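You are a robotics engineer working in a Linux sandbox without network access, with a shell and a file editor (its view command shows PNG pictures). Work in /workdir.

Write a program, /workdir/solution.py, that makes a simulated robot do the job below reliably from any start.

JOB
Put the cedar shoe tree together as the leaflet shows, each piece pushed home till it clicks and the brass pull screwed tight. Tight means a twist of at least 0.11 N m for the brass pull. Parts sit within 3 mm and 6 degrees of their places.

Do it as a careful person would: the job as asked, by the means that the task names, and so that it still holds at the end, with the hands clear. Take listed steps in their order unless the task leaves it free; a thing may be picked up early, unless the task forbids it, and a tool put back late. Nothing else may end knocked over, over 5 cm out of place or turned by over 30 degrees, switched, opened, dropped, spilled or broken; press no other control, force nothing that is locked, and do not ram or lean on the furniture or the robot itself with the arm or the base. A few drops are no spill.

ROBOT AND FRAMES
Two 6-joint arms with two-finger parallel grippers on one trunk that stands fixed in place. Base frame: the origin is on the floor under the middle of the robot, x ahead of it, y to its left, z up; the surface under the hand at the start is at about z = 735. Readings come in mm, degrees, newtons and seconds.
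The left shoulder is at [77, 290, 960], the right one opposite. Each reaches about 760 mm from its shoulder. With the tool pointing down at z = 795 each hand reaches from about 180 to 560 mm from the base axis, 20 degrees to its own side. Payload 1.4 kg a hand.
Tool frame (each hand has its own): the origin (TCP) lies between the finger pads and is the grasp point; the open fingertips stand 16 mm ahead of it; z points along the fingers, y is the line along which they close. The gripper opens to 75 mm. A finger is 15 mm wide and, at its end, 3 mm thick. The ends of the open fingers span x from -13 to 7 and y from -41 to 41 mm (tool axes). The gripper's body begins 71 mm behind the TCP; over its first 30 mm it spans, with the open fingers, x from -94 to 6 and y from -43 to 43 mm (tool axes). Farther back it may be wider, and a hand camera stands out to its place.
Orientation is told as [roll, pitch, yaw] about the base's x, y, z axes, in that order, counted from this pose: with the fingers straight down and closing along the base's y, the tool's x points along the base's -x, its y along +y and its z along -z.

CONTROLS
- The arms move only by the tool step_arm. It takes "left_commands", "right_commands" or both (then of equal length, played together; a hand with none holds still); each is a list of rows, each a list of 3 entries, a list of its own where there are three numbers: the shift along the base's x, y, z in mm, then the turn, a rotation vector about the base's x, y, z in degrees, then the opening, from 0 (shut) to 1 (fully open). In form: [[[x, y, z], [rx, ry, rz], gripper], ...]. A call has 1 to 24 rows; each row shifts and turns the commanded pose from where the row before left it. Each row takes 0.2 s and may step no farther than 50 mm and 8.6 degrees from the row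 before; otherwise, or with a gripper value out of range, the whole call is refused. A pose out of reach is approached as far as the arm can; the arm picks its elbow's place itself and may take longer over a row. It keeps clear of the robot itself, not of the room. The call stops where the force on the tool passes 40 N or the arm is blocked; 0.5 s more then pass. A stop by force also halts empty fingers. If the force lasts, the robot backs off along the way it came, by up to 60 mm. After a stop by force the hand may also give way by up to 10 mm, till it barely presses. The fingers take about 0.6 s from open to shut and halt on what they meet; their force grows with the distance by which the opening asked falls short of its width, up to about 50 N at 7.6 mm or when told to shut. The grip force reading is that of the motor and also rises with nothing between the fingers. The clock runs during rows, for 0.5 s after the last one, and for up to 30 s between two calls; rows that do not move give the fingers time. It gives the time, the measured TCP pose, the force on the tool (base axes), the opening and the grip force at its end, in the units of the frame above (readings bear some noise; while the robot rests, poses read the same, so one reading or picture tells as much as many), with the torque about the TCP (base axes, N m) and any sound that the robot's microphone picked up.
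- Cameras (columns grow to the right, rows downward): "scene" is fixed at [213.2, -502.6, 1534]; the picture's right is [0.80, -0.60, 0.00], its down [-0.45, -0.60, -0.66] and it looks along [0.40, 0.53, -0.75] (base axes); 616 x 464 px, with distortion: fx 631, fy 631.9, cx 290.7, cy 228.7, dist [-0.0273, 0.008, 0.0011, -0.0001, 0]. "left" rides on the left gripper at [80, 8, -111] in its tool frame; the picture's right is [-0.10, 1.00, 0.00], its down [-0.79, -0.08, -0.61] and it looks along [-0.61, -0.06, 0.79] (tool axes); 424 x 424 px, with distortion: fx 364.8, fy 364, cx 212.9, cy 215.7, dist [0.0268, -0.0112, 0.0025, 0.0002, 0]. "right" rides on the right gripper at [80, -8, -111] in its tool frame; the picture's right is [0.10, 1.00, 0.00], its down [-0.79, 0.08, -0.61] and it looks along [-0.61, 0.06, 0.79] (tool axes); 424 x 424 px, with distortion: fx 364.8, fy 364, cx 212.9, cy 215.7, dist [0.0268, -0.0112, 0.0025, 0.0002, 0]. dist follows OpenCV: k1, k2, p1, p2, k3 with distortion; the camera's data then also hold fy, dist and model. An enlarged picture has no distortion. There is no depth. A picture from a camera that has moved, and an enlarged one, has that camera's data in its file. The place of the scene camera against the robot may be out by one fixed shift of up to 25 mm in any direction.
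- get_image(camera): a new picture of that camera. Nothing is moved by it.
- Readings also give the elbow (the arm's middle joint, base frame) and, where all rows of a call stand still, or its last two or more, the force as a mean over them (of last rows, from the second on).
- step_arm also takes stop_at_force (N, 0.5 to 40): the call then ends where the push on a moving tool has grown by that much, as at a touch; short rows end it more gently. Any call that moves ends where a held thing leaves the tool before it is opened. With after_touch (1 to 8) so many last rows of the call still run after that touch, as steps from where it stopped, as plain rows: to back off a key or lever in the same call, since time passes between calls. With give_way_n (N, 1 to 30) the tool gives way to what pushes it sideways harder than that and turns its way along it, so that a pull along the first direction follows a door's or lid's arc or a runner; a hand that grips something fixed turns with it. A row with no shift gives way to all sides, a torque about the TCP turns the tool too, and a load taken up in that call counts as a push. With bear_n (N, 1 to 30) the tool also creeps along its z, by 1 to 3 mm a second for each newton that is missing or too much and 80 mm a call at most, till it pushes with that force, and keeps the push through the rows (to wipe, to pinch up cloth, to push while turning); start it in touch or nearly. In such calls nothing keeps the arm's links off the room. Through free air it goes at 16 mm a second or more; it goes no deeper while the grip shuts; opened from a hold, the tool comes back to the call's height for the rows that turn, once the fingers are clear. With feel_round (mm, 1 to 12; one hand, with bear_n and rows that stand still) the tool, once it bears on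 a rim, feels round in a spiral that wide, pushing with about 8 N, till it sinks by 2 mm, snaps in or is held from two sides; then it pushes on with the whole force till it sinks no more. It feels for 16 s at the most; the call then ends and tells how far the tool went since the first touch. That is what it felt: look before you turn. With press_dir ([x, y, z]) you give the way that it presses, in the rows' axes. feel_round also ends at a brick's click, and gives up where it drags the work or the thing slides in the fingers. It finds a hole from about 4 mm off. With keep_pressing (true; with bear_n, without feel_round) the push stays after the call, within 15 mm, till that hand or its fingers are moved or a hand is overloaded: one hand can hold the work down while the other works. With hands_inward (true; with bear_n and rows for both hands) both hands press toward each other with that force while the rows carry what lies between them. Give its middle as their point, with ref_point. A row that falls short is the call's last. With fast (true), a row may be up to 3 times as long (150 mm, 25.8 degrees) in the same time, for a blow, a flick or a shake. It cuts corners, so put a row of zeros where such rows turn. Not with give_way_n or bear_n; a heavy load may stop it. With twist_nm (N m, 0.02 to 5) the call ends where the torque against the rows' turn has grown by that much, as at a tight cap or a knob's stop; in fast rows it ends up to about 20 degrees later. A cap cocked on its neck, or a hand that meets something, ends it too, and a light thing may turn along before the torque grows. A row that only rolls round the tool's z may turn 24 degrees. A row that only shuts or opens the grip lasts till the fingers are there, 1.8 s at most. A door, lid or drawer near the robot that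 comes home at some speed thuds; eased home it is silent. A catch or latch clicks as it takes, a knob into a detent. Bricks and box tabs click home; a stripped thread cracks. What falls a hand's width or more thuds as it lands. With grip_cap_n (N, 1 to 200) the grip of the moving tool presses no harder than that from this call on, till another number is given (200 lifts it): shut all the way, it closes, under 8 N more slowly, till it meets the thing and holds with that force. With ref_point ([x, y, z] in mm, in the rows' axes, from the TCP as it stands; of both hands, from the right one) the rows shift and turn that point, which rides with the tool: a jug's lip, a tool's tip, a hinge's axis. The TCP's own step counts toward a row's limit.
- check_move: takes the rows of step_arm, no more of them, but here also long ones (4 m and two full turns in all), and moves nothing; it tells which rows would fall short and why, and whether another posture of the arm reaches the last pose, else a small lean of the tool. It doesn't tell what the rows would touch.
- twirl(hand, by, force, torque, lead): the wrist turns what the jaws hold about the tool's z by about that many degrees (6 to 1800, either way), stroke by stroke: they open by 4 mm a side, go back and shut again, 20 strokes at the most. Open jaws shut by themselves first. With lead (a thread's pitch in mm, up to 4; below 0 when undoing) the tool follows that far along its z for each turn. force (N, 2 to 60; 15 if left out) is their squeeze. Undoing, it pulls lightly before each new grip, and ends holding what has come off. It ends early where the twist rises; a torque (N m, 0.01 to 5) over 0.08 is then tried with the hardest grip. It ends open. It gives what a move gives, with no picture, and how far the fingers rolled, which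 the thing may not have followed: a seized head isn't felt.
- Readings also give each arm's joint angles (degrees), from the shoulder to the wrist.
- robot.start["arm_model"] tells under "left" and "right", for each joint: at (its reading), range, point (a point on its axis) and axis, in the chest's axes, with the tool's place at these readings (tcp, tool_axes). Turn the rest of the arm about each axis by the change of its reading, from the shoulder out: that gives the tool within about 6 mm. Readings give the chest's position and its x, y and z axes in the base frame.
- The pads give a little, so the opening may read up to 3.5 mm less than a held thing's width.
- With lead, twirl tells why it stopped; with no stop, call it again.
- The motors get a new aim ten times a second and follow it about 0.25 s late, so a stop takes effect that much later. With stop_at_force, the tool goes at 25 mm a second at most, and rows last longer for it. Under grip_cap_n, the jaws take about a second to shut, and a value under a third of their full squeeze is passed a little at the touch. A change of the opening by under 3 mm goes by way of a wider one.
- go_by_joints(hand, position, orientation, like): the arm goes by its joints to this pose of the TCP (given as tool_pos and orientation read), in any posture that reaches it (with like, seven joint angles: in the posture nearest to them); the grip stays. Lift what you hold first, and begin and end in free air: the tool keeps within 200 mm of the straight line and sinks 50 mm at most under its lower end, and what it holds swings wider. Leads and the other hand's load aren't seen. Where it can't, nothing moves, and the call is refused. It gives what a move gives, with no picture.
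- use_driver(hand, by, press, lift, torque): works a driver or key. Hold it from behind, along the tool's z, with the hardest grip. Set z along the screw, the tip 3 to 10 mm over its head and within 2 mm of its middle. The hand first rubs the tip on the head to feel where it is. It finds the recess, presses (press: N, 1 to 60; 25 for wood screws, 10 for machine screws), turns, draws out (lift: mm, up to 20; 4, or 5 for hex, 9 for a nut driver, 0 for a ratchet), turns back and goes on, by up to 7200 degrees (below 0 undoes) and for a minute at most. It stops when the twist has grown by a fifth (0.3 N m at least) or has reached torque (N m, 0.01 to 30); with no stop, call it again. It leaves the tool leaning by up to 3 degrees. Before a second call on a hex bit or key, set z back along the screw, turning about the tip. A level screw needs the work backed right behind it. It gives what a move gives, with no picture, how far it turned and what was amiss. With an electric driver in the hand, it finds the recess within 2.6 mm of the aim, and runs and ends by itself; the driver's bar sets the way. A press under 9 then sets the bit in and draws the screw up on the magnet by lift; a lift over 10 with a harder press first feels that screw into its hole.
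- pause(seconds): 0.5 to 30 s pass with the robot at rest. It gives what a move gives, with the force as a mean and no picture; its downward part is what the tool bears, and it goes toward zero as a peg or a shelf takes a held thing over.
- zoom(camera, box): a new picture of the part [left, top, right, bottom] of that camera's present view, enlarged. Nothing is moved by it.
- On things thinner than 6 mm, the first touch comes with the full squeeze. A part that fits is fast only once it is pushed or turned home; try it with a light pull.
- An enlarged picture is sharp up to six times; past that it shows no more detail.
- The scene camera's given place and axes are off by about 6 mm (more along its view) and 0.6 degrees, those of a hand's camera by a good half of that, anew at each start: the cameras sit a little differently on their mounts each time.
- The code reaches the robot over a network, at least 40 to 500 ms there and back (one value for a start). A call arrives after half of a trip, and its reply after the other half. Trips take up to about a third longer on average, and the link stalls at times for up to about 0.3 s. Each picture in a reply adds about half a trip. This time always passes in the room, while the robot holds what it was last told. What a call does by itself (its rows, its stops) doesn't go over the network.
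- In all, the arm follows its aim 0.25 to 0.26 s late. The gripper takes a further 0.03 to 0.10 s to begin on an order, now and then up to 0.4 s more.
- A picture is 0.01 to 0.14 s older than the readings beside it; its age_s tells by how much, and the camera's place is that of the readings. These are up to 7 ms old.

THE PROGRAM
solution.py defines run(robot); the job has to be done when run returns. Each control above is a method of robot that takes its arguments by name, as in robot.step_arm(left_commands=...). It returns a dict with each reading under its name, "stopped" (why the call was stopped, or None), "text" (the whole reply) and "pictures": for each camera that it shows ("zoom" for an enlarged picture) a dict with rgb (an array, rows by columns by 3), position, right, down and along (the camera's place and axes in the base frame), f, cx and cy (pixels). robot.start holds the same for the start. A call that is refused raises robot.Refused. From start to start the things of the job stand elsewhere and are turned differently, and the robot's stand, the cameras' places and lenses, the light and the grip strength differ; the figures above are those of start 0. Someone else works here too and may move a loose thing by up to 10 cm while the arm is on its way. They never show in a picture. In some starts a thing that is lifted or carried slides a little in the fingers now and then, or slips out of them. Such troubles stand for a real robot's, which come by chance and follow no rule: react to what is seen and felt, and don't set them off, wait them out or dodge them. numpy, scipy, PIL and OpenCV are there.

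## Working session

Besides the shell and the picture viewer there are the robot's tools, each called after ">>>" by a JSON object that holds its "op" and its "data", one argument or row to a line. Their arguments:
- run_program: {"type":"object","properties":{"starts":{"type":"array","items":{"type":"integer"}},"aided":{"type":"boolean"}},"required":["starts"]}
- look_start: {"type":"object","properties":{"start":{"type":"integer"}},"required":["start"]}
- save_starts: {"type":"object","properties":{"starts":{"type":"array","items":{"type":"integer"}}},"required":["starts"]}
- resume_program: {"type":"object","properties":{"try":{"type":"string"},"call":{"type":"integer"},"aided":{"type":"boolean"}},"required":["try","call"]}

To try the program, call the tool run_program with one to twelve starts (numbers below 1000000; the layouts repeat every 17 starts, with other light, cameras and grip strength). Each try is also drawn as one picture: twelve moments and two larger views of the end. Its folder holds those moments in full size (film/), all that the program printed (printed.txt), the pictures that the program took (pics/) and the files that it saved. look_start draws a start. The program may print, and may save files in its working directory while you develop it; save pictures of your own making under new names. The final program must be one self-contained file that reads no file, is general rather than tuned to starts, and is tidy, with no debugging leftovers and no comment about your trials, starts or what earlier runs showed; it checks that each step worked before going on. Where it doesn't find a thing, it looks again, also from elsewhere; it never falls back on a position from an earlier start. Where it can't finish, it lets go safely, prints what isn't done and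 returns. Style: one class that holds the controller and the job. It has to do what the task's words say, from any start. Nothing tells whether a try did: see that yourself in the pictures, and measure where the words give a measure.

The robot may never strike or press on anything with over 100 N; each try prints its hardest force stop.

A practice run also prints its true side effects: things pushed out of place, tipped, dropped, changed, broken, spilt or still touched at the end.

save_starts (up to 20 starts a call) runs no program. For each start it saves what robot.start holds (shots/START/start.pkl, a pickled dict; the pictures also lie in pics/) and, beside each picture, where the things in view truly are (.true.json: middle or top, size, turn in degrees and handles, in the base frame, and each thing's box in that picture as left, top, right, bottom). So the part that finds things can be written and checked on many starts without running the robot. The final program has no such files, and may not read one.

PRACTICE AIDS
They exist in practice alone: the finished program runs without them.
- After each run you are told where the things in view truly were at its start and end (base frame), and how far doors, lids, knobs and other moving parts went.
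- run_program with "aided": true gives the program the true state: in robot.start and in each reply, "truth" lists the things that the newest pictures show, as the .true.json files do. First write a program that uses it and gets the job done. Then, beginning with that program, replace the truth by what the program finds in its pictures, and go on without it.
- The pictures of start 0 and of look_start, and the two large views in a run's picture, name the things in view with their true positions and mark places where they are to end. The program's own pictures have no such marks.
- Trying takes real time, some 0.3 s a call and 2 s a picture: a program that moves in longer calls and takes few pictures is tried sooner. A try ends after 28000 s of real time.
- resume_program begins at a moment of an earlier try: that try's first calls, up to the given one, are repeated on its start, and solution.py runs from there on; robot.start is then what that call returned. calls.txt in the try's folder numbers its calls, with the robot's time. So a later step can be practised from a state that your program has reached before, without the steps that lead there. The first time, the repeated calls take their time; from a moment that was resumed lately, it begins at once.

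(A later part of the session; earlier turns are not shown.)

```bash
cd /workdir && cat src/06_steps.py; cat src/dev.py; cat src/xf.py
```

```text
    # ---- The job

    def misfit(self, thing, seat):
        """How far a thing is from its seat in the toe's frame."""
        return twist(self.where(self.toe) @ frame(seat), self.where(thing))

    def seat_pose(self, seat, offset=(0, 0, 0)):
        return self.where(self.toe) @ frame(np.add(seat, offset))

    def attach(self, thing, seat):
        """Notes that a thing has become part of the toe."""
        self.toe.pieces = self.toe.pieces + [placed(part, frame(seat)) for part in thing.pieces]
        self.things = [other for other in self.things if other is not thing]

    def wing_on_pins(self, out):
        miss = self.misfit(self.wing, WING_SEAT)
        return abs(miss[0]) < 3 and -out < miss[1] < 3 and abs(miss[5]) < 5

    def offer_wing(self):
        """Stands the wing just before the tips of its pins."""
        arm, toe, wing = self.right, self.toe, self.wing
        self.pick(arm, wing)
        self.carry(wing, self.seat_pose(WING_SEAT, (0, -28, 0)))
        for offset in (0, -25, 12), (0, -16.5, 2.5):
            before = self.where(toe)
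            self.bring(wing, self.seat_pose(WING_SEAT, offset), speed=12, corrections=2)
            self.see(arm, wing, dimly=[toe])
            if np.linalg.norm(twist(before, self.where(toe))) > 15:
                raise Trouble("the toe block has been moved")
        self.bring(wing, self.seat_pose(WING_SEAT, (0, -16.5, 1.5)), speed=8, corrections=3)
        self.ease(wing, self.seat_pose(WING_SEAT, (0, -16.5, -1)), speed=8)
        self.lay(wing, self.where(wing))
        self.set_gap(arm, arm.gap + 6, rows=3)
        self.move(arm, shifted(self.tool(arm), (0, 0, 55)), speed=12)
        self.inspect_wing()

    def inspect_wing(self):
        """Looks at toe and wing from above, where both show in full."""
        self.doubt(self.toe, 2.0, 2.0)
        self.doubt(self.wing, 2.0, 2.0)
        self.right.opening = 1.0
        self.move(self.right, self.where(self.toe) @ hand_pose((55, -15, 87), 180, 20))
        self.see(self.right, self.toe, self.wing)

    def slide_wing(self):
        """Slides the wing onto its pins with the side of the shut fingers."""
        arm = self.right
        arm.opening = 0.0

        def beside(y, z):
            return self.where(self.toe) @ hand_pose((42, y, z), 180, 20)

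        self.move(arm, beside(-66, 55), beside(-66, 5), speed=12, corrections=1)
        for y in -51, -45, -42:
            self.glide(arm, beside(y, 5), speed=2)
            finger = apply(inverse(self.where(self.wing)) @ self.tool(arm), (0, 0, 16))[1]
            self.wing.pose = self.wing.pose @ frame((0, max(0.0, finger + 45), 0))
            self.doubt(self.wing, 3.0, 2.0)
            self.doubt(self.toe, 2.0, 2.0)
            self.look(arm, self.wing, self.toe)
            if self.wing_on_pins(3):
                break
        self.move(arm, beside(-54, 5), beside(-54, 60), speed=15)
        self.inspect_wing()

    def squeeze_wing(self):
        """Squeezes toe and wing together, as far forward as the fingers go round them."""
        arm = self.right
        self.close_in(arm, self.toe, PAIR_GRIP)
        start, forward_axis = self.tool(arm), self.where(self.toe)[:3, 0]
        for ahead, force in (4, 15), (4, 40), (7, 40), (9, 60):
            if self.clicks == self.fitted:
                self.set_gap(arm, FULL_GAP)
                self.glide(arm, shifted(start, forward_axis * ahead), speed=3)
                self.set_gap(arm, 0, rows=3, grip_cap_n=force)
        self.withdraw(arm, FULL_GAP)
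        self.inspect_wing()

    def fit_wing(self):
        if not self.wing_on_pins(7):
            self.stage(self.wing, WING_WORK)
            self.offer_wing()
            if not self.wing_on_pins(24):
                raise Trouble("the side wing does not face its pins")
            self.slide_wing()
            if not self.wing_on_pins(7):
                raise Trouble("the side wing does not go onto its pins")
        self.squeeze_wing()
        if not (self.clicks > self.fitted and self.wing_on_pins(3)):
            raise Trouble("the side wing does not click")
        self.attach(self.wing, WING_SEAT)
        self.toe.grip = PAIR_GRIP

    def steady(self):
        """Sets the right hand's fingertips on the toe and holds it down on the table."""
        before = self.where(self.toe)
        self.close_in(self.right, self.toe, STEADY_GRIP)
        if np.linalg.norm(twist(before, self.where(self.toe))) > 30:
            raise Trouble("the toe block has been moved")
        self.bear_down(8.0)

    def bear_down(self, drop=0.0):
        """Presses on the toe with the right hand; any stop of either arm ends this."""
        arm, goal = self.right, shifted(self.tool(self.right), (0, 0, -drop))
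        loads = [(self.where(self.toe)[:3, :3] @ [-0.12, 0, -1] * force, apply(goal, (0, 0, 12)))
                 for force in (0, 1, 4, 8, 13, 13, 13)]
        self.drive(arm, self.commands(arm, [goal] * len(loads), loads))
        self.doubt(self.toe, 1.5, 1.0)

    def let_toe_go(self):
        self.move(self.right, shifted(self.tool(self.right), (0, 0, 45)), speed=15)
        self.doubt(self.toe, 1.5, 1.0)
        self.park(self.right)

    def thrust(self, thing, seat, ahead, force):
        """Moves a held thing on along its line and pushes. Gives how far it has yet to go."""
        arm = thing.holder
        goal = self.seat_pose(seat, (self.misfit(thing, seat)[0] + ahead, 0, 0.3))
        load = goal[:3, 0] * force, apply(goal, thing.middle * [0, 1, 1])
        aim = self.commands(arm, [goal @ inverse(thing.pose)], [load])[-1]
        if self.drive(arm, [between(arm.command, aim, 0.5)] + [aim] * 3):
            self.bear_down()
        return -self.misfit(thing, seat)[0]

    def push_home(self, thing, seat):
        """Pushes harder wherever the thing sticks. True once it has clicked in its seat."""
        force, clicks, short = 0.0, self.clicks, -self.misfit(thing, seat)[0]
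        while self.clicks == clicks and short > -8 and force < (5 if short > 12 else 9.5):
            before, short = short, self.thrust(thing, seat, 4.0, force)
            if self.clicks == clicks and before - short < 1.5:
                force += 1.5
        if self.clicks > clicks:
            short = self.thrust(thing, seat, 0.0, min(force + 3, 8))
        self.thrust(thing, seat, 0.0, 0.0)
        return self.clicks > clicks and short < 8

    def fit_from_behind(self, thing, seat):
        """Pushes a tube or the heel home while the other hand holds the toe."""
        arm, toe, ready = self.left, self.toe, (-SOCKET - 45, 0, 0)
        self.stage(thing, REAR_WORK)
        self.pick(arm, thing)
        if thing is not self.heel:
            # A tube hides the toe from behind, so the toe is first seen from above.
            self.carry(thing, self.seat_pose(seat, (20, 0, 70 - seat[2])))
            self.see(arm, toe)
        self.carry(thing, self.seat_pose(seat, ready))
        self.steady()
        for across, up in SEARCH[:1] + SEARCH[:7]:
            aim = np.add(seat, (0, across, up))
            self.bring(thing, self.seat_pose(aim, (-SOCKET - 28, 0, 1)), speed=15, corrections=1)
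            self.see(arm, thing, dimly=[toe])
            self.bring(thing, self.seat_pose(aim, (-SOCKET - 6, 0, 0.5)), speed=12, corrections=2)
            self.see(arm, thing)
            if self.push_home(thing, aim):
                self.attach(thing, seat)
                toe.holes = toe.holes[1:]
                self.withdraw(arm, arm.gap + 16)
                self.let_toe_go()
                return
            self.ease(thing, self.seat_pose(aim, (-SOCKET - 10, 0, 0.5)), speed=4)
            self.doubt(toe, 3.0, 2.0)
        raise Trouble(f"the {thing.name} does not go home")

    def over_stud(self, height, yaw):
        """A pose on the stud's axis, this high above the heel."""
        return frame(self.seat_pose(PULL_SEAT, (0, 0, height))[:3, 3], (0, 0, yaw))

    def pull_height(self):
        """Sees how high the pull, standing free on the stud, is above the heel."""
        arm, pull = self.left, self.pull
        pull.holder, pull.pose = None, self.over_stud(3, 0)
        self.doubt(pull, 3.0, 0.0, afresh=True)
        self.doubt(self.toe, 1.0, 1.0)
        self.see(arm, self.toe, pull)
        middle = apply(pull.pose, pull.middle)
        ray = middle - self.camera(Record(arm=arm))[:3, 3]
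        off_axis = middle[:2] - self.over_stud(0, 0)[:2, 3]
        if np.linalg.norm(off_axis) > 10 or pull.pose[2, 3] < TABLE + 40:
            raise Trouble("the brass pull is not on its stud")
        height = pull.pose[2, 3] - self.over_stud(0, 0)[2, 3]
        return height - ray[2] * (off_axis @ ray[:2]) / (ray[:2] @ ray[:2])

    def swing(self, first, last, height, press=0.0, **options):
        """Turns the left hand about the stud, its fingertips this high above the heel."""
        arm = self.left
        yaws = np.linspace(first, last, 2 + int(abs(last - first) / 8))[1:]
        poses = [self.over_stud(height, yaw) @ hand_pose((0, 0, 0), 0) for yaw in yaws]
        loads = [(np.array([0, 0, -press * (2 < count < len(poses))]), pose[:3, 3])
                 for count, pose in enumerate(poses, 1)]
        path = self.commands(arm, poses, loads)
        return self.drive(arm, path + path[-1:] * 2, **options)

    def start_pull(self, first, last):
        """Sets the pull on the stud and gives it its first turn."""
        arm, pull = self.left, self.pull
        self.pick(arm, pull)
        self.carry(pull, self.over_stud(12, first))
        self.steady()
        self.bring(pull, self.over_stud(26, first), speed=10, corrections=1)
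        self.see(arm, pull, self.toe)
        for across, along in SEARCH:
            aim = frame((along, across, 0))
            self.bring(pull, self.over_stud(17, first) @ aim, speed=10, corrections=1)
            self.see(arm, pull, self.toe)
            self.bring(pull, self.over_stud(14.5, first) @ aim, speed=5, corrections=3)
            self.ease(pull, self.over_stud(3, first) @ aim, speed=2)
            self.see(arm, pull, self.toe)
            miss = self.misfit(pull, PULL_SEAT)
            if miss[2] < 9 and np.hypot(*miss[:2]) < 6:
                tips = apply(self.tool(arm), (0, 0, 16))[2] - self.over_stud(0, 0)[2, 3]
                self.swing(first, last, tips, press=2.0)
                return
            self.ease(pull, shifted(self.where(pull), (0, 0, 17 - miss[2])), speed=5)
        raise Trouble("the brass pull does not go onto its stud")

    def tighten(self, first):
        """Turns the pull on in small steps. True once the twist shows that it is tight."""
        arm, twists = self.left, [0.0]
        for yaw in np.arange(first, first - 45, -3.0):
            self.swing(yaw, yaw - 3, 9)
            twists.append(arm.twist)
            if min(twists[-2:]) > TIGHT:
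                return True
        return np.mean(twists[-4:]) > 0.8 * TIGHT

    def screw_pull(self, first, last):
        """Turns the pull down, stroke by stroke, till it is tight."""
        arm, seated = self.left, False
        for _ in range(45):
            self.set_gap(arm, 35)
            self.swing(heading(self.tool(arm) @ DOWN), first, 9)
            height = self.pull_height()
            self.swing(first, first, 9)
            self.set_gap(arm, 0, grip_cap_n=45 if seated else 20)
            if seated and self.tighten(first):
                return
            seated = self.swing(first, last, 9, press=1.5 * (height > 4), twist_nm=0.1)
            if seated:
                self.bear_down()
        raise Trouble("the brass pull does not come tight")

    def fit_pull(self):
        arm, pull = self.left, self.pull
        started = pull.pose[2, 3] > TABLE + 40
        if not started:
            self.stage(pull, REAR_WORK)
            self.ready_pull()
        upright = hand_pose((0, 0, 0), 0)
        yaws = [yaw for yaw in range(-120, 51, 10)
                if self.reachable(arm, self.over_stud(9, yaw) @ upright, spare=-3.0)]
        if len(yaws) < 5:
            raise Trouble("the stud is out of reach")
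        if started:
            self.steady()
            self.set_gap(arm, 46)
            self.travel(arm, self.over_stud(45, max(yaws)) @ upright)
            self.pull_height()
            self.move(arm, self.over_stud(9, max(yaws)) @ upright, speed=15, within=7.0)
        else:
            self.start_pull(max(yaws), min(yaws))
        self.screw_pull(max(yaws), min(yaws))
        self.withdraw(arm, 40)
        if self.pull_height() > 3:
            raise Trouble("the brass pull is tight but not down")
        self.attach(pull, PULL_SEAT)
        self.let_toe_go()

    # ---- Mishaps, and the job as a whole

    def free_hand(self, arm):
        """Puts what a hand holds back where it was, and takes the hand out of the way."""
        for thing in self.things:
            if thing.holder is arm:
                try:
                    self.see(arm, thing)
                    self.put_down(thing, thing.origin)
                except Trouble:
                    self.lower_blindly(thing)
        if self.tool(arm)[2, 3] < TABLE + 85:
            self.withdraw(arm, arm.gap + 10)
        self.park(arm)

    def lower_blindly(self, thing):
        """Brings whatever may still be in the fingers down to the table, and forgets the thing."""
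        arm = thing.holder
        if arm and arm.gap > thing.grip.width - 6:
            depth = max(self.where(thing)[2, 3] - TABLE, 0.0)
            self.drive(arm, [shifted(arm.command, (0, 0, -depth))], stop_at_force=12)
        self.forget(thing)

    def recover(self):
        """Frees both hands after a mishap; what was not seen has to be found anew."""
        for arm in self.arms[::-1]:
            for _ in range(2):
                try:
                    self.free_hand(arm)
                    break
                except Trouble as trouble:
                    print(f"Trouble with the {arm.name} hand: {trouble}.")
            joints = arm.slot + np.arange(6)
            self.cov[joints, joints] += 0.25
        for thing in self.things:
            if thing.seen is False:
                self.forget(thing)

    def attempt(self, part, step):
        """Tries a step till its part is fitted."""
        self.fitted = self.clicks
        for _ in range(8):
            try:
                self.survey([self.toe, part])
                step()
            except Trouble as trouble:
                print(f"Trouble with the {part.name}: {trouble}.")
                self.recover()
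            if not among(part, self.things):
                return True
        return False

    def run(self):
        steps = [(self.wing, self.fit_wing)]
        steps += [(tube, partial(self.fit_from_behind, tube, seat))
                  for tube, seat in zip(self.tubes, TUBE_SEATS)]
        steps += [(self.heel, partial(self.fit_from_behind, self.heel, HEEL_SEAT)),
                  (self.pull, self.fit_pull)]
        self.survey(self.things, strict=False)
        while steps and self.attempt(*steps[0]):
            steps.pop(0)
        self.recover()
        if steps:
            print("Not fitted:", ", ".join(part.name for part, _ in steps) + ".")
        else:
            print("The shoe tree is put together.")


def run(robot):
    ShoeTreeJob(robot).run()


# ======== development harness (not part of the final program)
import pickle, os, sys, time, traceback, copy
np.set_printoptions(suppress=True, linewidth=200, precision=1)
TRUE = {'cedar toe block': ('toe', 78.3, (58, 13, 26)), 'cedar side wing': ('wing', -40.7, (51, -27.4, 24)),
        'cedar heel block': ('heel', -113.5, (-31.4, 1.4, 25))}
class Proxy:
    Refused = None
    def __init__(s, robot, n=0):
        s.r = robot; s.start = robot.start; s.n = n; s.Refused = robot.Refused; s.truth = {}; s.log = []; s.last = robot.start
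    def __getattr__(s, name):
        f = getattr(s.r, name)
        def call(**kw):
            out = f(**kw); s.n += 1
            if 't' in out: s.last = out
            s.any = out
            for t in out.get('truth') or []: s.truth[t['name']] = t
            lines = [l for l in out.get('text', '').split('\n') if not l.startswith(('t:', 'left_', 'right_', 'chest', 'left joints', 'right joints', 'Picture', 'picture'))]
            if name not in ('get_image', 'zoom') and (lines or out['stopped']): print(f'  [{s.n}] {name}:', ' | '.join(lines)[:400], out['stopped'] or '')
            s.log.append((name, kw, {k: v for k, v in out.items() if k != 'pictures'}))
            return out
        return call
class Dev(ShoeTreeJob):
    def say(s, *a): print(f'[{s.robot.n}]', *a)
    def point(s, name):
        d = {k: v for k, v in s.__dict__.items() if k not in ('robot', 'shots', 'view')}
        pickle.dump((s.robot.n, d), open(f'cp_{name}.pkl', 'wb')); s.say('CHECKPOINT', name, 't', s.robot.last['t'])
    def picture(s, arm, *a, **k):
        s.flush(); before = pickle.dumps({k: v for k, v in s.__dict__.items() if k not in ('robot', 'shots', 'view')})
        v = super().picture(arm, *a, **k); r = s.robot.any
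        pic = list(r['pictures'].values())[0]
        s.view = (v, pic['rgb'], s.robot.n); v.notes = []
        pickle.dump((before, r), open(f'v{s.robot.n:03d}.pkl', 'wb'))
        return v
    def sense(s, reply):
        s.flush(); return super().sense(reply)
    def flush(s):
        if getattr(s, 'view', None) is None: return
        v, rgb, n = s.view; s.view = None
        im = np.ascontiguousarray(rgb[..., ::-1])
        for t in s.things + [None]:
            if t is not None and t.pose is None: continue
            for part in (t.pieces if t else v.grippers[v.arm.name][:2]):
                P, _ = outline(v, part, s.seen_from(v, t), 7)
                for p in project(v, P):
                    if abs(p).max() < 2000: cv2.circle(im, tuple(np.round(p * 4).astype(int).tolist()), 2, (0, 255, 0) if t else (255, 255, 0), -1, cv2.LINE_AA, 2)
        cv2.putText(im, f'{n} {v.arm.name}', (4, 14), 0, 0.5, (255, 0, 0), 1, cv2.LINE_AA)
        cv2.imwrite(f'o{n:03d}.jpg', im)
    def fit(s, view, thing, *a, **k):
        f = super().fit(view, thing, *a, **k); view.lastfit = f; view.notes.append(round(float(f.quality),2)); return f
    def track(s, view, thing, *a, **k):
        view.notes=[]; old = s.seen_from(view, thing); r = super().track(view, thing, *a, **k); f = view.lastfit
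        if r is not None or getattr(thing,'holder',None) or (a[1:] and a[1]): s.say(f'track {view.arm.name} {thing.name if thing else "fingers"}{" held" if thing and thing.holder else ""}: {r} q={view.notes} shown={f.shown:.2f} n={f.count}', twist(old, s.seen_from(view, thing)) if r else '', s.versus(thing) if r else '')
        return r
    def detect(s, view, thing, *a, **k):
        r = super().detect(view, thing, *a, **k)
        if r or thing.pose is not None: s.say(f'detect {view.arm.name} {thing.name}: {r}', (s.where(thing)[:3, 3], round(heading(s.where(thing)))) if r else '', s.versus(thing) if r else '')
        return r
    def versus(s, thing):
        if thing is None: return ''
        for k, (n, dy, c) in TRUE.items():
            if getattr(s, n) is thing and k in s.robot.truth:
                t = s.robot.truth[k]; W = s.where(thing)
                return f"vs truth {apply(W, c) - t['centre']} "
        return ''
    def glide(s, arm, *goals, **k):
        super().glide(arm, *goals, **k)
        s.say(f'move {arm.name} to {goals[-1][:3, 3]} miss {stride(goals[-1], s.tool(arm))}')
    def set_gap(s, arm, gap, **k):
        super().set_gap(arm, gap, **k); s.say(f'gap {arm.name} {gap} -> {arm.gap} force {s.robot.last[arm.name + "_grip_force"]}')
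    def scene(s, spot=None, half=70):
        p = s.robot.get_image(camera='scene')['pictures']['scene'] if not hasattr(s, 'scenecam') else s.scenecam
        s.scenecam = {k: v for k, v in p.items() if k != 'rgb'}
        if spot is not None:
            d = np.subtract(spot, p['position']); z = d @ p['along']; u = p['cx'] + p['f'] * (d @ p['right']) / z; v = p['cy'] + p['f'] * (d @ p['down']) / z
            u = int(np.clip(u, half, 616 - half)); v = int(np.clip(v, half * .75 + 1, 463 - half * .75))
            im = s.robot.zoom(camera='scene', box=[u - half, int(v - half * .75), u + half, int(v + half * .75)])['pictures']['zoom']['rgb']
            cv2.imwrite(f'o{s.robot.n:03d}.jpg', im[..., ::-1])
def boot(robot, path=None):
    if path is None: return Dev(Proxy(robot))
    n, d = pickle.load(open(path, 'rb')); job = Dev.__new__(Dev); job.__dict__.update(d); job.robot = Proxy(robot, n)
    return job
def run(robot):
    job = boot(robot, globals().get('RESUME'))
    real = sys.stdout; sys.stdout = open('log.txt', 'w')
    try: experiment(job)
    except Exception: traceback.print_exc(file=sys.stdout)
    job.flush(); pickle.dump(job.robot.log, open('log.pkl', 'wb')); job.point('end')
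    sys.stdout.close(); sys.stdout = real; lines = open('log.txt').read().split('\n')
    print('\n'.join(l[:110] for l in lines if l.startswith(('Trouble', 'Not fitted', 'The shoe')) or 'Error' in l or 'CHECKPOINT end' in l)[-700:])
def refresh(job):
    new = ShoeTreeJob(Proxy(type('R', (), dict(start=pickle.load(open('/workdir/shots/2/start.pkl', 'rb')), Refused=None))))
    for t in job.things:
        n = [o for o in new.things if o.name == t.name][0]
        for k, v in n.__dict__.items():
            if k not in ('pose', 'holder'): setattr(t, k, v)
class Dev2(Dev):
    def attempt(s, part, step):
        s.flush(); s.point(part.name.replace(' ', '_')); return super().attempt(part, step)
    def recover(s):
        s.say('RECOVER'); s.mishaps = getattr(s, 'mishaps', 0) + 1
        if (s.robot.last['t'] > 800 or s.mishaps > 5) and among(s.pull, s.things): raise ValueError('dev limit')
        return super().recover()
    def pick(s, arm, thing, grip=None):
        s.say('PICK', arm.name, thing.name); return super().pick(arm, thing, grip)
    def put_down(s, thing, pose):
        s.say('PUT', thing.name, pose[:3, 3], round(heading(pose))); return super().put_down(thing, pose)
    def thrust(s, thing, seat, ahead, force):
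        r = super().thrust(thing, seat, ahead, force); s.say(f'thrust {ahead} {force} -> {s.misfit(thing, seat)} F {s.robot.last["left_force"]}'); return r
    def swing(s, first, last, height, press=0.0, **o):
        r = super().swing(first, last, height, press, **o); s.say(f'swing {first:.0f} {last:.0f} h {height:.1f} -> {heading(s.tool(s.left) @ DOWN):.0f} twist {s.left.twist} {r or ""}'); return r
    def pull_height(s):
        r = super().pull_height(); s.say(f'pull height {r:.1f}'); return r
    def wing_on_pins(s, out):
        s.say('wing misfit', s.misfit(s.wing, WING_SEAT)); return super().wing_on_pins(out)
def experiment(j):
    j.__class__ = Dev2
    j.run()
```

```bash
cd /workdir && cat scratch/t22.py; cat tools/lg.sh; cat tools/show.sh; cat tools/ed.py; ls runs | tail -30; cat src/shapes.txt
```

```text
import sys,glob; sys.path.insert(0,'tools')
from offline import *
crops=[[],[]]
for d in sorted(glob.glob('runs/026_start*')):
    st=int(d.split('start')[1]); T={}
    for c in('scene','left','right'):
        for t in json.load(open(f'shots/{st%17}/pics/000_{c}.true.json'))['things']: T[t['name']]=t
    fs=sorted(glob.glob(d+'/v*.pkl')); fs=fs[:3]+([f for f in fs if 276<=int(f[-7:-4])<=304] if st==25 else [])
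    for f in fs:
        job,arm,rgb=load(f); view=job.picture(arm); pull=job.pull; pull.pose=None; pull.holder=None
        res={}
        for pose in job.guesses(view,pull):
            pull.pose=pose; job.doubt(pull,6,8,afresh=True); fit=job.fit(view,pull,pull.pieces,*job.expect(view,pull),5.0)
            if fit.quality<0.5: continue
            W=job.camera(view)@fit.pose; c=apply(W,pull.middle)
            name=min(T,key=lambda n:np.linalg.norm(np.array(T[n]['centre'][:2])-c[:2]))
            if np.linalg.norm(np.array(T[name]['centre'][:2])-c[:2])>45: name='?'
            k=(name,'up' if pose[2,2]>.9 else 'fallen')
            if k not in res or res[k][0]<fit.quality: res[k]=(round(fit.quality,2),round(fit.strain,1),round(fit.shown,2),project(view,apply(fit.pose,[pull.middle]))[0],int(fit.pose[2,3]))
        print(f[5:],{k:(float(v[0]),float(v[1]),float(v[2]),v[4]) for k,v in res.items()})
        for name in('brass pull','knurled nut'):
            v=[v for k,v in res.items() if k[0]==name]
            if v: crops[name!='brass pull'].append(cv2.resize(cv2.getRectSubPix(np.ascontiguousarray(rgb[...,::-1]),(56,56),tuple(v[0][3])),(140,140),interpolation=cv2.INTER_CUBIC))
rows=[]
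for c in crops:
    c=c[:24]; c+=[np.zeros((140,140,3),np.uint8)]*(24-len(c)); rows+=[np.hstack(c[:12]),np.hstack(c[12:])]
cv2.imwrite('scratch/a.png',np.vstack(rows))
#!/bin/sh
# lg.sh run first last [pattern to drop]
f=/workdir/runs/$1/log.txt; [ -f $f ] || f=/workdir/runs/$1/printed.txt
awk -v a=$2 -v b=$3 '{ if (match($0,/^ *\[[0-9]+\]/)) { s=substr($0,RSTART,RLENGTH); gsub(/[^0-9]/,"",s); n=s+0 } if (n>=a && n<=b) print }' $f | grep -v "step_arm: stops so far: [0-9]* *$" | grep -Ev "${4:-^$}" | sed -E 's/ +/ /g; s/\[ /[/g; s/ \]/]/g; s/; the commanded pose.*//' | cut -c1-${W:-150}
#!/bin/sh
# show.sh rundir first last cols width
cd /workdir; f=""; for i in $1/o*.jpg; do n=$(basename $i .jpg | tr -d o); if [ $(expr $n + 0) -ge ${2:-0} ] && [ $(expr $n + 0) -le ${3:-9999} ]; then f="$f $i"; fi; done
python3 tools/mont.py scratch/a.png ${4:-4} ${5:-424} $f
def sub(path, old, new, count=1):
    s=open(path).read(); assert s.count(old)==count, (path, old, s.count(old)); open(path,'w').write(s.replace(old,new))
def span(path, first, last, new):
    s=open(path).read(); a=s.index(first); b=s.index(last,a) if last else len(s); open(path,'w').write(s[:a]+new+s[b:])
H,P,C,M,J,S=['/workdir/src/'+n for n in ('00_head.py','02_helpers.py','03_core.py','04_move.py','05_job.py','06_steps.py')]
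025_start4
025_start5
025_start6
025_start7
025_start8
025_start9
026_start11
026_start18
026_start2
026_start23
026_start24
026_start25
026_start27
026_start3
026_start30
026_start32
026_start33
026_start5
027_start17
027_start18
027_start21
027_start25
027_start26
027_start29
027_start30
027_start31
027_start44
027_start49
027_start5
027_start50
TOE_CORNERS = """
0,23.7,0 0,-15,0 0,26.1,31.1 0,25.7,36.4 0,-15,51.9 0,10.5,52 15.8,3.2,52.2 30.9,35,0 26.4,1.1,49.2
42.6,37.8,0 35.2,36.3,13.4 44.2,36.6,18.6 35.5,35.8,19.6 46.6,38.3,12.5 55.7,38.1,0 57.7,37.4,12.5
56.5,35,18 59.9,-15,33.5 69.8,35.1,0 70.9,34.3,12.3 70.6,30.9,17.8 82.5,30.5,0 84.1,29.2,12.3
84.5,24.3,19.1 93.9,24.7,0 102.4,19.3,0 96.3,22.9,12.7 102.7,-15,18.5 97,17.5,19.5 95.4,-15,22
96.6,3.7,25.9 109.5,13.6,0 113.5,3.9,0 114.7,-5.6,0 107.1,-15,0 114.7,-7.8,5.2 106.7,-15,10.5
111,-11.3,11.7 113,10.2,12.9 105.7,16.4,14.3 106.2,-15,14.7 111.7,-10,16.1 114.3,5.1,18.3
107.4,11,19.2 112.6,-6,19.3 112.9,-0.8,20.6 106.7,2.1,22.9 117.9,-2.2,5.1 117.7,4.3,7.5
115.8,-5.4,16 117.5,-0.5,16.6"""
WING_CORNERS = """
0,-35.2,0 0,-16,0 0,-35.7,18.8 0,-34.3,30.1 0,-32.4,34.4 0,-16,48.6 12.5,-37.6,0 11.5,-16,45.7
23.5,-39.5,0 20.9,-39.4,13.4 18.1,-38.2,21 19.9,-35.3,29 23.3,-16,42.4 33,-40.7,0 30.4,-40.9,12.2
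28,-39.8,18.9 29.2,-36.1,25.8 41.4,-40.7,0 39.5,-41.2,11.5 38.6,-39.9,17.3 38.8,-36,22.9 48.5,-40,0
49.1,-40,10.6 49.1,-38.4,15.8 48.9,-34.9,20.5 49.5,-16,34.6 56.4,-38.3,0 59.3,-37.4,9.8
59.1,-36,14.5 67.5,-35,0 69.6,-34.1,9.2 68.8,-33.4,13.5 68.9,-30.1,18.2 78.8,-30.7,0 79,-30.6,8.4
77.9,-30.2,12.7 78,-26.6,18 88.3,-26.1,0 93.7,-23,6.8 87.1,-26.9,7.5 86.5,-26.5,12.5
94.3,-22.3,12.7 93.3,-20.7,16.9 86.1,-23.4,17.7 90.7,-16,21.8 95.9,-21.8,0 100.6,-18.7,0
104.4,-16,0 104.2,-16,9.4 100.2,-18.6,11.9 103.6,-16,14 99.1,-18.4,15.6 101.4,-16,16.7
96.7,-16,19.5"""
HEEL_CORNERS = """
-57.3,6.8,0 -58.3,0,0 -57.1,-7.1,0 -57.8,8.7,8 -58.9,1.6,8 -58.6,-6.1,8 -55.9,-10.8,8 -55.1,12.3,28
-57.7,6.2,28 -58.6,0.4,28 -58,-4.8,28 -56,-10.1,28 -55.8,6.3,39 -57.3,0,39 -55.5,-7.1,39
-49.9,17.3,0 -54.4,12.6,0 -53.6,-13.3,0 -48.3,-18.3,0 -46.9,20.1,8 -52.5,15.8,8 -52.8,-15.2,8
-46.3,-20.2,8 -45,21.3,17 -49.5,18.7,17 -53.6,14.9,17 -53.9,-14.3,17 -49,-18.7,17 -50.1,17.4,28
-51.3,-16.1,28 -49.5,15.9,39 -53.9,11.7,39 -52.1,-13.1,39 -49.2,-16.1,39 -45.5,16.4,50
-50.4,12.2,50 -53.3,7.1,50 -54.7,-0.1,50 -53.1,-7.5,50 -49.4,-12.8,50 -45,-16.3,50 -42.6,21.9,0
-42.1,-21.6,0 -35.5,-23.6,0 -38.2,23.9,8 -36.4,-24.1,8 -39.3,23.6,17 -44.7,-21.3,17 -39.5,-23.4,17
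-36.4,24,28 -43.9,21.5,28 -43.8,-21.2,28 -35.1,-23.9,28 -36.1,22.8,39 -43.7,19.7,39 -45,-18.7,39
-37.6,-21.9,39 -40.1,19.2,50 -40.3,-18.6,50 -34.2,24.3,0 -25.9,-25.1,0 -27.2,26,8 -25.5,-25.7,8
-31.1,25.7,17 -30.6,-25.4,17 -27.2,25.4,28 -25,-25.3,28 -26.6,24,39 -26.1,-23.9,39 -33,21,50
-34.2,-20.3,50 -25.3,-21.6,50 -25,25.4,0 -18.8,26.5,17 -17,-26.7,17 -15.5,25.5,28 -23.8,22.1,50
-13.6,25.3,0 -13.6,-25.8,0 -14.3,26.2,8 -13.6,-26.5,8 -13.5,-25.9,28 -11.8,22.3,50 -13.5,-22.3,50
0,23.8,0 0,-26,0 0,24.4,8 0,-26.6,8 0,24.7,17 0,-26.9,17 0,24,28 0,-26.2,28 0,-24.7,39 0,21.4,50
0,-22.6,50"""
```

```bash
cd /workdir && (timeout 560 python3 scratch/t22.py > scratch/t22.out 2>&1 &) ; W=170 tools/lg.sh 027_start5 0 125 "^$" | head -190
```

```text
[1] move left to [283.6 390. 940.9] miss [0.1 0.3 -1.1 0. 0.1 0.1]
[2] move right to [342.1 -221.3 984.9] miss [-0. -0.4 0.5 -0.3 0.1 -0.1]
[3] track right fingers: True q=[0.92] shown=0.66 n=108 [-1.9 1.9 4.5 0.1 0. -0.1] 
[3] detect right toe block: True (array([544.3, -90.2, 735.]), -90) vs truth [8.4 0.9 0.] 
[3] detect right side wing: True (array([504.4, -71.5, 735.]), -86) vs truth [6.8 4.6 0.] 
[3] detect right heel block: True (array([522.5, 93.7, 735.]), -93) vs truth [9.3 6. 0.] 
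[3] detect right first tube: True (array([379.4, -3.8, 753.]), -57) 
[3] detect right second tube: True (array([413.4, 18. , 753.]), -57) 
[3] detect right brass pull: True (array([451.8, -329.3, 735.]), 0) 
[4] move left to [318.3 157.9 986.8] miss [-0.6 1.5 -0.4 0. 0.3 -0.1]
[5] track left fingers: True q=[0.85, 0.85] shown=0.66 n=109 [-7.4 -1.6 6.8 0.1 -0.1 -0.] 
[5] track left toe block: False q=[0.16, 0.15] shown=0.48 n=43 
[5] track left toe block: False q=[0.0, 0.0] shown=1.00 n=16 
[5] detect left toe block: False 
[5] track left side wing: False q=[0.0, 0.0] shown=0.27 n=20 
[5] detect left side wing: False 
[5] track left heel block: True q=[0.95] shown=1.00 n=107 [18.7 -3. -2.5 0.1 -0.3 -1.4] vs truth [8.4 0.7 0.] 
[5] track left first tube: True q=[0.95] shown=1.00 n=84 [-2.2 -1.9 1.1 0.3 -0.3 -0.2] 
[5] track left second tube: True q=[0.92] shown=1.00 n=82 [-0. -0.1 -0.1 0.1 -0.1 0.] 
[5] track left brass pull: None q=[0.0] shown=0.00 n=0 
[5] detect left brass pull: False 
[5] CHECKPOINT side_wing t 11.8
[5] wing misfit [-15.8 -38.3 0. 0. 0. 4.4]
[5] PICK right toe block
[6] move left to [283.6 390. 940.9] miss [1.3 0.7 0.5 0.3 -0. 0.3]
[7] move right to [551.5 -189.8 834.6] miss [-0.1 -0.2 -0.1 0.1 -0.3 -0.2]
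[8] track right toe block: True q=[0.84, 0.85] shown=1.00 n=235 [-1.9 -2.3 5.3 -0.2 -0.2 0.] vs truth [6.1 0.7 0.] 
[8] track right side wing: True q=[0.9] shown=0.84 n=144 [-0.1 0.2 -0.1 0.3 0.1 0.1] vs truth [4.9 0.8 0.] 
[8] track right heel block: True q=[0.96] shown=0.68 n=67 [-0.3 -0.7 0.4 0. 0.1 0.2] vs truth [6.9 3.6 0.] 
[9] move right to [552.1 -153. 806.8] miss [0.1 0.7 0.5 0.2 -0. 0.1]
[10] track right toe block: True q=[0.97] shown=0.80 n=194 [-0.5 -0.1 0.7 0. -0. 0.] vs truth [4.6 1.4 0.] 
[10] track right side wing: True q=[0.91] shown=0.72 n=139 [-0.2 0.1 -0.1 -0. -0. -0.] vs truth [5.3 2.4 0.] 
[10] track right heel block: True q=[0.97] shown=0.57 n=63 [-0.1 -0.3 0.1 0. 0. 0.1] vs truth [7.2 3.9 0.] 
[10] track right first tube: False q=[0.43] shown=0.75 n=49 
[10] detect right first tube: False 
[11] move right to [552.3 -151.1 802.2] miss [-0.7 0.6 0. 0.2 0. 0.2]
[12] move right to [552.4 -132.4 755.8] miss [1.9 1.8 3.4 0.2 -0.4 0.3]
[13] move right to [552.4 -132.4 755.8] miss [-0.7 -2. -1.8 -0.2 0.3 -0.3]
[14] move right to [552.4 -132.4 755.8] miss [1.1 1.4 1.9 0.1 -0.1 0.3]
[15] gap right 0 -> 51.5 force 36.2
[16] track right toe block held: True q=[0.93] shown=0.71 n=159 [-1.3 0.7 1.1 -0.2 0.2 -0.6] vs truth [4.9 2.2 0.3] 
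[16] PUT toe block [304. 180. 735.] -90
[18] move right to [315.2 138. 824.5] miss [-1.7 -1.7 -3.3 -0.3 0.5 -0.3]
[19] track right toe block held: True q=[0.97] shown=0.71 n=158 [0.1 -0. 0. -0.1 -0. 0.] vs truth [3.6 7. 4.3] 
[20] move right to [315.1 138. 766.8] miss [-0.9 -2.3 -2.2 -0.5 0.2 -0.3]
[21] track right toe block held: True q=[0.95] shown=0.71 n=158 [0. -0. 0. -0.1 -0. 0.] vs truth [4.6 7.3 3.4] 
[22] move right to [315.1 138. 754.7] miss [0.9 0.9 6.5 0.5 -0.2 0.2]
[23] gap right 67.2 -> 67.3 force 0.3
[24] move right to [315.5 115.3 815.2] miss [2.3 1. -0.3 0.3 -0.4 -0.2]
[25] move right to [317.8 79.7 837.3] miss [-0.6 -1.4 -0.6 -0.3 -0.2 0.2]
[26] track right toe block: True q=[0.91] shown=1.00 n=238 [1.1 1.5 5.3 -0. 0.7 -0.3] vs truth [4.7 5.9 0.] 
[26] PICK right side wing
[27] move right to [481.4 -171.6 835.8] miss [2.1 1. 2.2 -0.1 -0.4 -0.2]
[28] track right side wing: True q=[0.96] shown=1.00 n=199 [2.8 -1.1 -4. -0.2 -0.3 0.1] vs truth [5.2 2.8 0.] 
[28] track right heel block: True q=[0.83] shown=0.90 n=94 [-0.1 -0.3 -1.2 -0. -0.2 0.1] vs truth [6.3 3.8 0.] 
[29] move right to [478.7 -135.4 806.7] miss [-0.3 1.8 2.9 0.5 -0.1 0.]
[30] track right side wing: True q=[0.97] shown=0.90 n=186 [-1. -0.2 -0. 0.1 0.1 0.1] vs truth [4.9 3. 0.] 
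[30] track right heel block: True q=[1.0] shown=0.37 n=44 [0. 0.2 -0. -0. -0. 0.] vs truth [6.1 3.9 0.] 
[31] move right to [478.4 -133.7 802.] miss [-2. 2.5 -1.6 0. 0.2 0.1]
[32] move right to [477.1 -116.6 755.] miss [0.2 -0.9 1.1 0.2 0.1 0.1]
[33] move right to [477.1 -116.6 755.] miss [0.4 0.1 0.7 0.1 -0.1 0.1]
[34] gap right 0 -> 24.2 force 31.2
[35] track right side wing held: True q=[0.91] shown=0.81 n=154 [-1.5 0.3 0.3 0.2 -0.2 -0.3] vs truth [4.7 4.2 0.1] 
[36] move right to [246.5 135.3 772.9] miss [-0.6 0.4 -0.2 0.1 0.1 0.3]
[37] track right side wing held: True q=[0.86] shown=0.79 n=150 [-0.1 0. -0.1 -0. -0.1 -0.1] vs truth [2.7 7.7 4.2] 
[37] track right toe block: True q=[0.91] shown=0.43 n=103 [-4.3 -2.1 3.9 0.1 0.6 0.2] vs truth [3.7 5. 0.] 
[38] move right to [249.4 135.3 767.3] miss [2. 0.3 -0. -0.2 0. -0.3]
[39] move right to [249.4 135.3 767.3] miss [-0.8 -1. -1.8 -0.4 0.1 0.1]
[40] move right to [249.4 135.3 767.3] miss [0.3 -2.5 -2.2 0. 0.2 -0.1]
[41] track right side wing held: True q=[0.85] shown=0.80 n=152 [-0.1 0. -0. 0. -0. -0.] vs truth [6.2 4.2 1.8] 
[41] track right toe block: True q=[0.93] shown=0.41 n=96 [0.3 2.1 0.4 -0. 0.1 -0.2] vs truth [3.9 5. 0.] 
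[42] move right to [258. 135.3 757.8] miss [1.1 1.9 1.7 0.2 -0.2 0.]
[43] move right to [258. 135.3 757.8] miss [-0.4 -0.4 0. -0.1 0.1 -0.2]
[44] track right side wing held: True q=[0.82, 0.83] shown=0.80 n=152 [-0.1 0. -0. 0. -0. -0.] vs truth [4.3 4.3 1.3] 
[44] track right toe block: True q=[0.83, 0.8] shown=0.39 n=90 [-0.1 -0.3 -0.1 -0.1 0. 0.1] vs truth [3.9 5. 0.] 
[45] move right to [258.1 135.2 756.8] miss [0.4 0.1 0.7 0. -0.1 0.]
[46] move right to [258.1 135.2 754.3] miss [-0.1 0.6 2.8 0. -0.1 0.1]
[47] gap right 30.2 -> 30.2 force 0.1
[48] move right to [258.5 135.7 809.5] miss [0.5 1.1 -1.4 -0.1 -0. 0.1]
[49] move right to [289. 117.3 837.] miss [-0.3 0.6 0.3 0.3 0.2 0.1]
[50] track right toe block: True q=[0.94] shown=0.64 n=164 [1.7 1. 0. -0.1 -0.1 -0.2] vs truth [4.6 4.3 0.] 
[50] track right side wing: True q=[0.98] shown=0.80 n=171 [-0.1 -0.1 0. -0.1 -0. 0.8] vs truth [4.9 5. 0.] 
[50] wing misfit [-1.4 -17.6 0. 0. 0. 1.]
[51] move right to [238.7 129.5 755.] miss [-1.1 -0.2 2.7 0.4 -0.3 0.2]
[52] move right to [238.7 129.5 755.] miss [1. 0.5 1.1 0.1 0.1 -0.3]
[53] move right to [253.7 129.6 755.] miss [0.5 1.5 0.7 -0. -0.1 -0.]
[54] track right toe block: False q=[0.0, 0.0] shown=0.21 n=48 
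[54] detect right toe block: False 
[54] track right side wing: True q=[0.97] shown=0.43 n=82 [-2.1 -3. 0.6 0. 0.1 1.3] vs truth [4.1 3.9 0.] 
[54] wing misfit [-2.7 -7.4 0. 0. 0. 2.2]
[55] move right to [259.7 129.7 755.] miss [0.4 1.1 0.3 -0.1 -0.1 -0.1]
[56] track right toe block: False q=[0.0, 0.0] shown=0.21 n=48 
[56] detect right toe block: False 
[56] track right side wing: True q=[0.98] shown=0.25 n=48 [-0.9 -2.2 -0.1 -0. -0. 0.2] vs truth [4.2 4.9 0.] 
[56] wing misfit [-3.7 -2.4 0. 0. 0. 2.4]
[57] move right to [262.8 129.7 755.] miss [0.7 1.3 0.1 -0. -0.3 0.2]
[58] track right toe block: False q=[0.0, 0.0] shown=0.30 n=68 
[58] detect right toe block: False 
[58] track right side wing: True q=[1.0] shown=0.22 n=42 [0.1 -2.1 -0.2 -0. -0. 0.2] vs truth [4.7 5. 0.] 
[58] wing misfit [-3.9 0.8 0. 0. 0. 2.6]
[59] move right to [250.8 129.7 810.] miss [0.6 -0.7 -3.2 -0.5 -0.1 0.3]
[60] move right to [289.8 116.9 837.] miss [-0.2 -0.8 -0.4 -0. -0.1 0.1]
[61] track right toe block: False q=[0.0, 0.0] shown=0.37 n=95 
[61] detect right toe block: True (array([345.7, 210.2, 735.]), -89) vs truth [7.7 4.4 0.] 
[61] track right side wing: True q=[0.97] shown=0.82 n=176 [0.5 1.4 0.1 0. -0. 0.4] vs truth [6.3 5. 0.] 
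[61] wing misfit [28.1 -39. 0. 0. 0. 2.3]
Trouble with the side wing: the side wing does not go onto its pins.
[61] RECOVER
[62] move right to [283.6 -390. 940.9] miss [0.4 -1.7 0.2 -0.1 -0.1 0.1]
[62] wing misfit [28.1 -39. 0. 0. 0. 2.3]
[62] PICK right toe block
[63] move right to [358.4 108.8 834.6] miss [-2. 1.5 1.3 0.2 -0.4 -0.3]
[64] track right toe block: True q=[0.83, 0.83] shown=1.00 n=240 [0.4 -2.3 -1. -0.2 0. 0.4] vs truth [7. 4.2 0.] 
[64] track right side wing: True q=[1.0] shown=0.84 n=176 [-0. 0.2 -0.2 0. 0. -0.1] vs truth [6.1 4.3 0.] 
[65] move right to [357.3 146.3 806.8] miss [-2. 1.5 1.3 -0.2 0.1 0.2]
[66] track right toe block: True q=[0.98] shown=0.79 n=191 [0.2 -0.1 0.6 -0. -0.1 -0.] vs truth [6.9 3.8 0.] 
[66] track right side wing: True q=[0.93] shown=0.58 n=130 [-0.1 -0. -0.1 0.1 0. -0.] vs truth [6. 4.1 0.] 
[67] move right to [357.2 148. 802.2] miss [-2. -0.3 -0.1 -0.3 0.2 0.2]
[68] move right to [356.9 166.7 755.8] miss [-0.6 2.7 3.6 0.4 -0. 0.3]
[69] move right to [356.9 166.7 755.8] miss [0.8 -0.2 -1.7 0.1 -0.1 -0.5]
[70] move right to [356.9 166.7 755.8] miss [-0.6 0.4 -1.1 -0.3 0. 0.3]
[71] gap right 0 -> 52.0 force 37.0
[72] track right toe block held: True q=[0.96] shown=0.67 n=150 [-1.3 0.1 0.3 -0.3 0.2 -0.2] vs truth [4.7 4.1 0.1] 
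[72] track right side wing: True q=[0.92] shown=0.25 n=57 [-0.2 -1.5 0.2 -0. -0. 0.1] vs truth [5.8 3.8 0.] 
[72] PUT toe block [328. -120. 735.] -90
[73] move right to [339.4 -163.4 802.4] miss [-2.5 -1.6 -3.5 -0.4 0.1 0.]
[74] track right toe block held: True q=[0.88] shown=0.69 n=153 [-0.1 0.1 -0.1 -0.1 0. -0.1] vs truth [7.1 0.2 -3.2] 
[75] move right to [339.4 -163.5 764.9] miss [-1.8 -0.9 -1. -0.4 0.3 -0.]
[76] track right toe block held: True q=[0.94] shown=0.71 n=158 [0.1 -0. -0. -0.1 -0. 0.] vs truth [5.8 0.7 -4.2] 
[77] move right to [339.4 -163.4 752.9] miss [-1.1 -0.5 -0.3 -0. -0. -0.]
[78] gap right 68.0 -> 68.1 force 0.0
[79] move right to [339.4 -185.1 808.6] miss [2.3 -0.2 2.5 0.4 -0.2 -0.1]
[80] move right to [341.5 -221.6 834.1] miss [0.4 0.9 1.4 -0.2 -0.4 -0.1]
[81] track right toe block: True q=[0.86] shown=1.00 n=241 [2.9 -2.2 -4.1 -0.4 -0.4 0.4] vs truth [9.4 1.2 0.] 
[81] track right side wing: True q=[0.89] shown=0.79 n=54 [1. 4.8 -0.3 0. -0.1 -0.1] vs truth [6.6 3.3 0.] 
[81] track right first tube: True q=[0.92] shown=0.95 n=82 [1. 2.9 0.7 0.3 -0.3 0.6] 
[81] track right second tube: True q=[0.88] shown=0.56 n=48 [-0.4 0.1 -0.4 -0.1 0. 0.1] 
[81] PICK right side wing
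[82] move right to [283.1 80.8 835.8] miss [-0.4 0.6 -0. 0.2 0.3 0.2]
[83] track right side wing: True q=[0.94] shown=1.00 n=194 [-3.5 -1.3 4.7 0.2 0.5 -0.] vs truth [6.1 3.4 0.] 
[84] move right to [280.5 118. 806.7] miss [-0. -0.1 0.4 -0.2 0.1 -0.1]
[85] track right side wing: True q=[0.98] shown=0.92 n=189 [0.9 1.3 0.5 0. 0. -0.1] vs truth [6.1 3.4 0.] 
[86] move right to [280.5 119.7 802.] miss [0.8 -0.8 -2.3 -0. 0.1 -0.2]
[87] move right to [279.4 136.8 755.] miss [-1.9 1. 2.2 0.3 0.1 0.2]
[88] move right to [279.4 136.8 755.] miss [0.4 -0.7 0.3 -0.1 0.1 0.2]
[89] gap right 0 -> 24.2 force 30.7
[90] track right side wing held: True q=[0.89] shown=0.78 n=149 [-0.6 -0.1 0.6 -0.1 -0. -0.1] vs truth [7.1 2.2 0.7] 
[91] move right to [267.6 -164.6 772.7] miss [-0.3 -0.4 0. -0.1 -0. -0.2]
[92] track right side wing held: True q=[0.97] shown=0.78 n=149 [-0.1 0.1 0.1 0.1 0.1 -0.] vs truth [4.6 1.3 -2.9] 
[92] track right second tube: True q=[0.87] shown=0.32 n=43 [-0. -2.8 -3.2 -0.5 0. -0.] 
[93] move right to [270.7 -164.6 766.5] miss [1. 0.2 -0.4 -0.1 -0.2 0.2]
[94] move right to [270.7 -164.6 766.5] miss [-0.4 -0.5 0.7 0. 0.1 -0.2]
[95] track right side wing held: True q=[0.96] shown=0.78 n=149 [0. 0. 0. 0. -0. -0.] vs truth [6.8 3.2 -1.7] 
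[95] track right toe block: None q=[0.59, 0.58] shown=0.43 n=101 
[95] detect right toe block: False 
[96] move right to [279.2 -164.5 757.] miss [-1.1 -0.6 -1.2 -0.2 0.3 0.1]
[97] move right to [279.2 -164.5 757.] miss [-0.3 0.4 0.1 -0.3 0.1 -0.]
[98] track right side wing held: True q=[0.96] shown=0.78 n=149 [-0. 0. 0.1 0. 0. 0.] vs truth [6.4 3.8 -1.7] 
[98] track right toe block: True q=[0.61, 0.58] shown=0.39 n=90 [-1.4 -0.8 -1.5 -0.2 0. 0.5] vs truth [6.1 0.1 0.] 
[99] move right to [279.2 -164.5 756.] miss [1.4 0.7 -0.3 0.1 -0.2 -0.2]
[100] move right to [279.2 -164.5 756.] miss [-0.7 0.3 -0.4 -0.1 0.1 0.1]
[101] move right to [279.2 -164.5 753.5] miss [-0.9 -0.3 1. -0.1 0. 0.2]
[102] gap right 30.2 -> 30.2 force 0.2
[103] move right to [278.3 -164.9 809.5] miss [0.9 0.8 1.9 0.2 -0.4 0.2]
[104] move right to [310.1 -182.7 837.] miss [-0.3 -0.9 0.1 0. -0.2 0.3]
[105] track right toe block: True q=[0.96] shown=0.66 n=169 [0.5 1.1 0.7 0. -0. -0.5] vs truth [6.1 -0.3 0.] 
[105] track right side wing: True q=[0.97] shown=0.80 n=173 [2.1 -1.2 -0.2 0.1 -0. 0.2] vs truth [6.3 1.2 0.] 
[105] track right first tube: True q=[0.89] shown=0.49 n=51 [0.6 0.8 0.2 0.1 0. -0.2] 
[105] wing misfit [2.4 -19.3 0. 0. 0. 0.8]
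[106] move right to [258.6 -169.8 755.] miss [-1.2 1. 0.4 -0. 0.1 0.1]
[107] move right to [258.6 -169.8 755.] miss [-0.7 0.5 -0. 0.1 0.1 0.1]
[108] move right to [273.6 -169.7 755.] miss [-1.6 -0.4 -1. -0.2 0.3 -0.1]
[109] track right toe block: True q=[0.83, 0.83] shown=0.36 n=82 [-1.4 1.2 -1.1 -0.2 -0.1 0.3] vs truth [6.3 1.4 0.] 
[109] track right side wing: True q=[0.9] shown=0.67 n=128 [-1.1 -1.1 -0.1 0. 0. -0.4] vs truth [6. 2.2 0.] 
[109] wing misfit [2.5 -10.3 0. 0. 0. 0.2]
[110] move right to [281.3 -168.8 755.] miss [-1.3 0. -1.4 -0. 0.5 -0.1]
[111] track right toe block: True q=[0.85, 0.85] shown=0.41 n=92 [0.1 9. 0.2 0.1 0. -1.1] vs truth [4.9 0.8 0.] 
[111] track right side wing: True q=[0.81, 0.8] shown=0.67 n=128 [-0.2 -1.8 -0. -0. -0. -1.1] vs truth [4.8 1.1 0.] 
[111] wing misfit [2.1 -10.2 0. 0. 0. 0.1]
[112] move right to [291.2 -168.2 755.] miss [-1.9 -0.6 -1.1 -0.3 0.7 0.]
[113] track right toe block: True q=[0.6, 0.88] shown=0.40 n=89 [-0.7 10.3 -0.2 -0. -0. 0.3] vs truth [4.6 1.7 0.] 
[113] track right side wing: True q=[0.9] shown=0.67 n=128 [-0.7 -2. -0. -0. 0. 0.3] vs truth [4.2 1.6 0.] 
[113] wing misfit [2.1 -10.5 0. 0. 0. 0.1]
[114] move right to [289.8 -167.7 810.] miss [0.8 -0.1 -0.1 0. -0. 0.1]
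[115] move right to [328.8 -180.8 837.] miss [1.5 0.1 -1. 0.3 -0.1 -0.1]
[116] track right toe block: True q=[0.97] shown=0.65 n=167 [1.9 0.1 0.6 0. -0.1 -0.3] vs truth [4.1 0.1 0.] 
[116] track right side wing: True q=[0.96] shown=0.77 n=167 [0.8 0. -0.1 0. -0. -0.3] vs truth [3.5 0.9 0.] 
[116] track right first tube: True q=[0.93] shown=0.71 n=72 [-1.6 -0.7 0.1 0. 0.1 0.2] 
[116] wing misfit [1.8 -10.4 0. 0. 0. 0.1]
Trouble with the side wing: the side wing does not go onto its pins.
```

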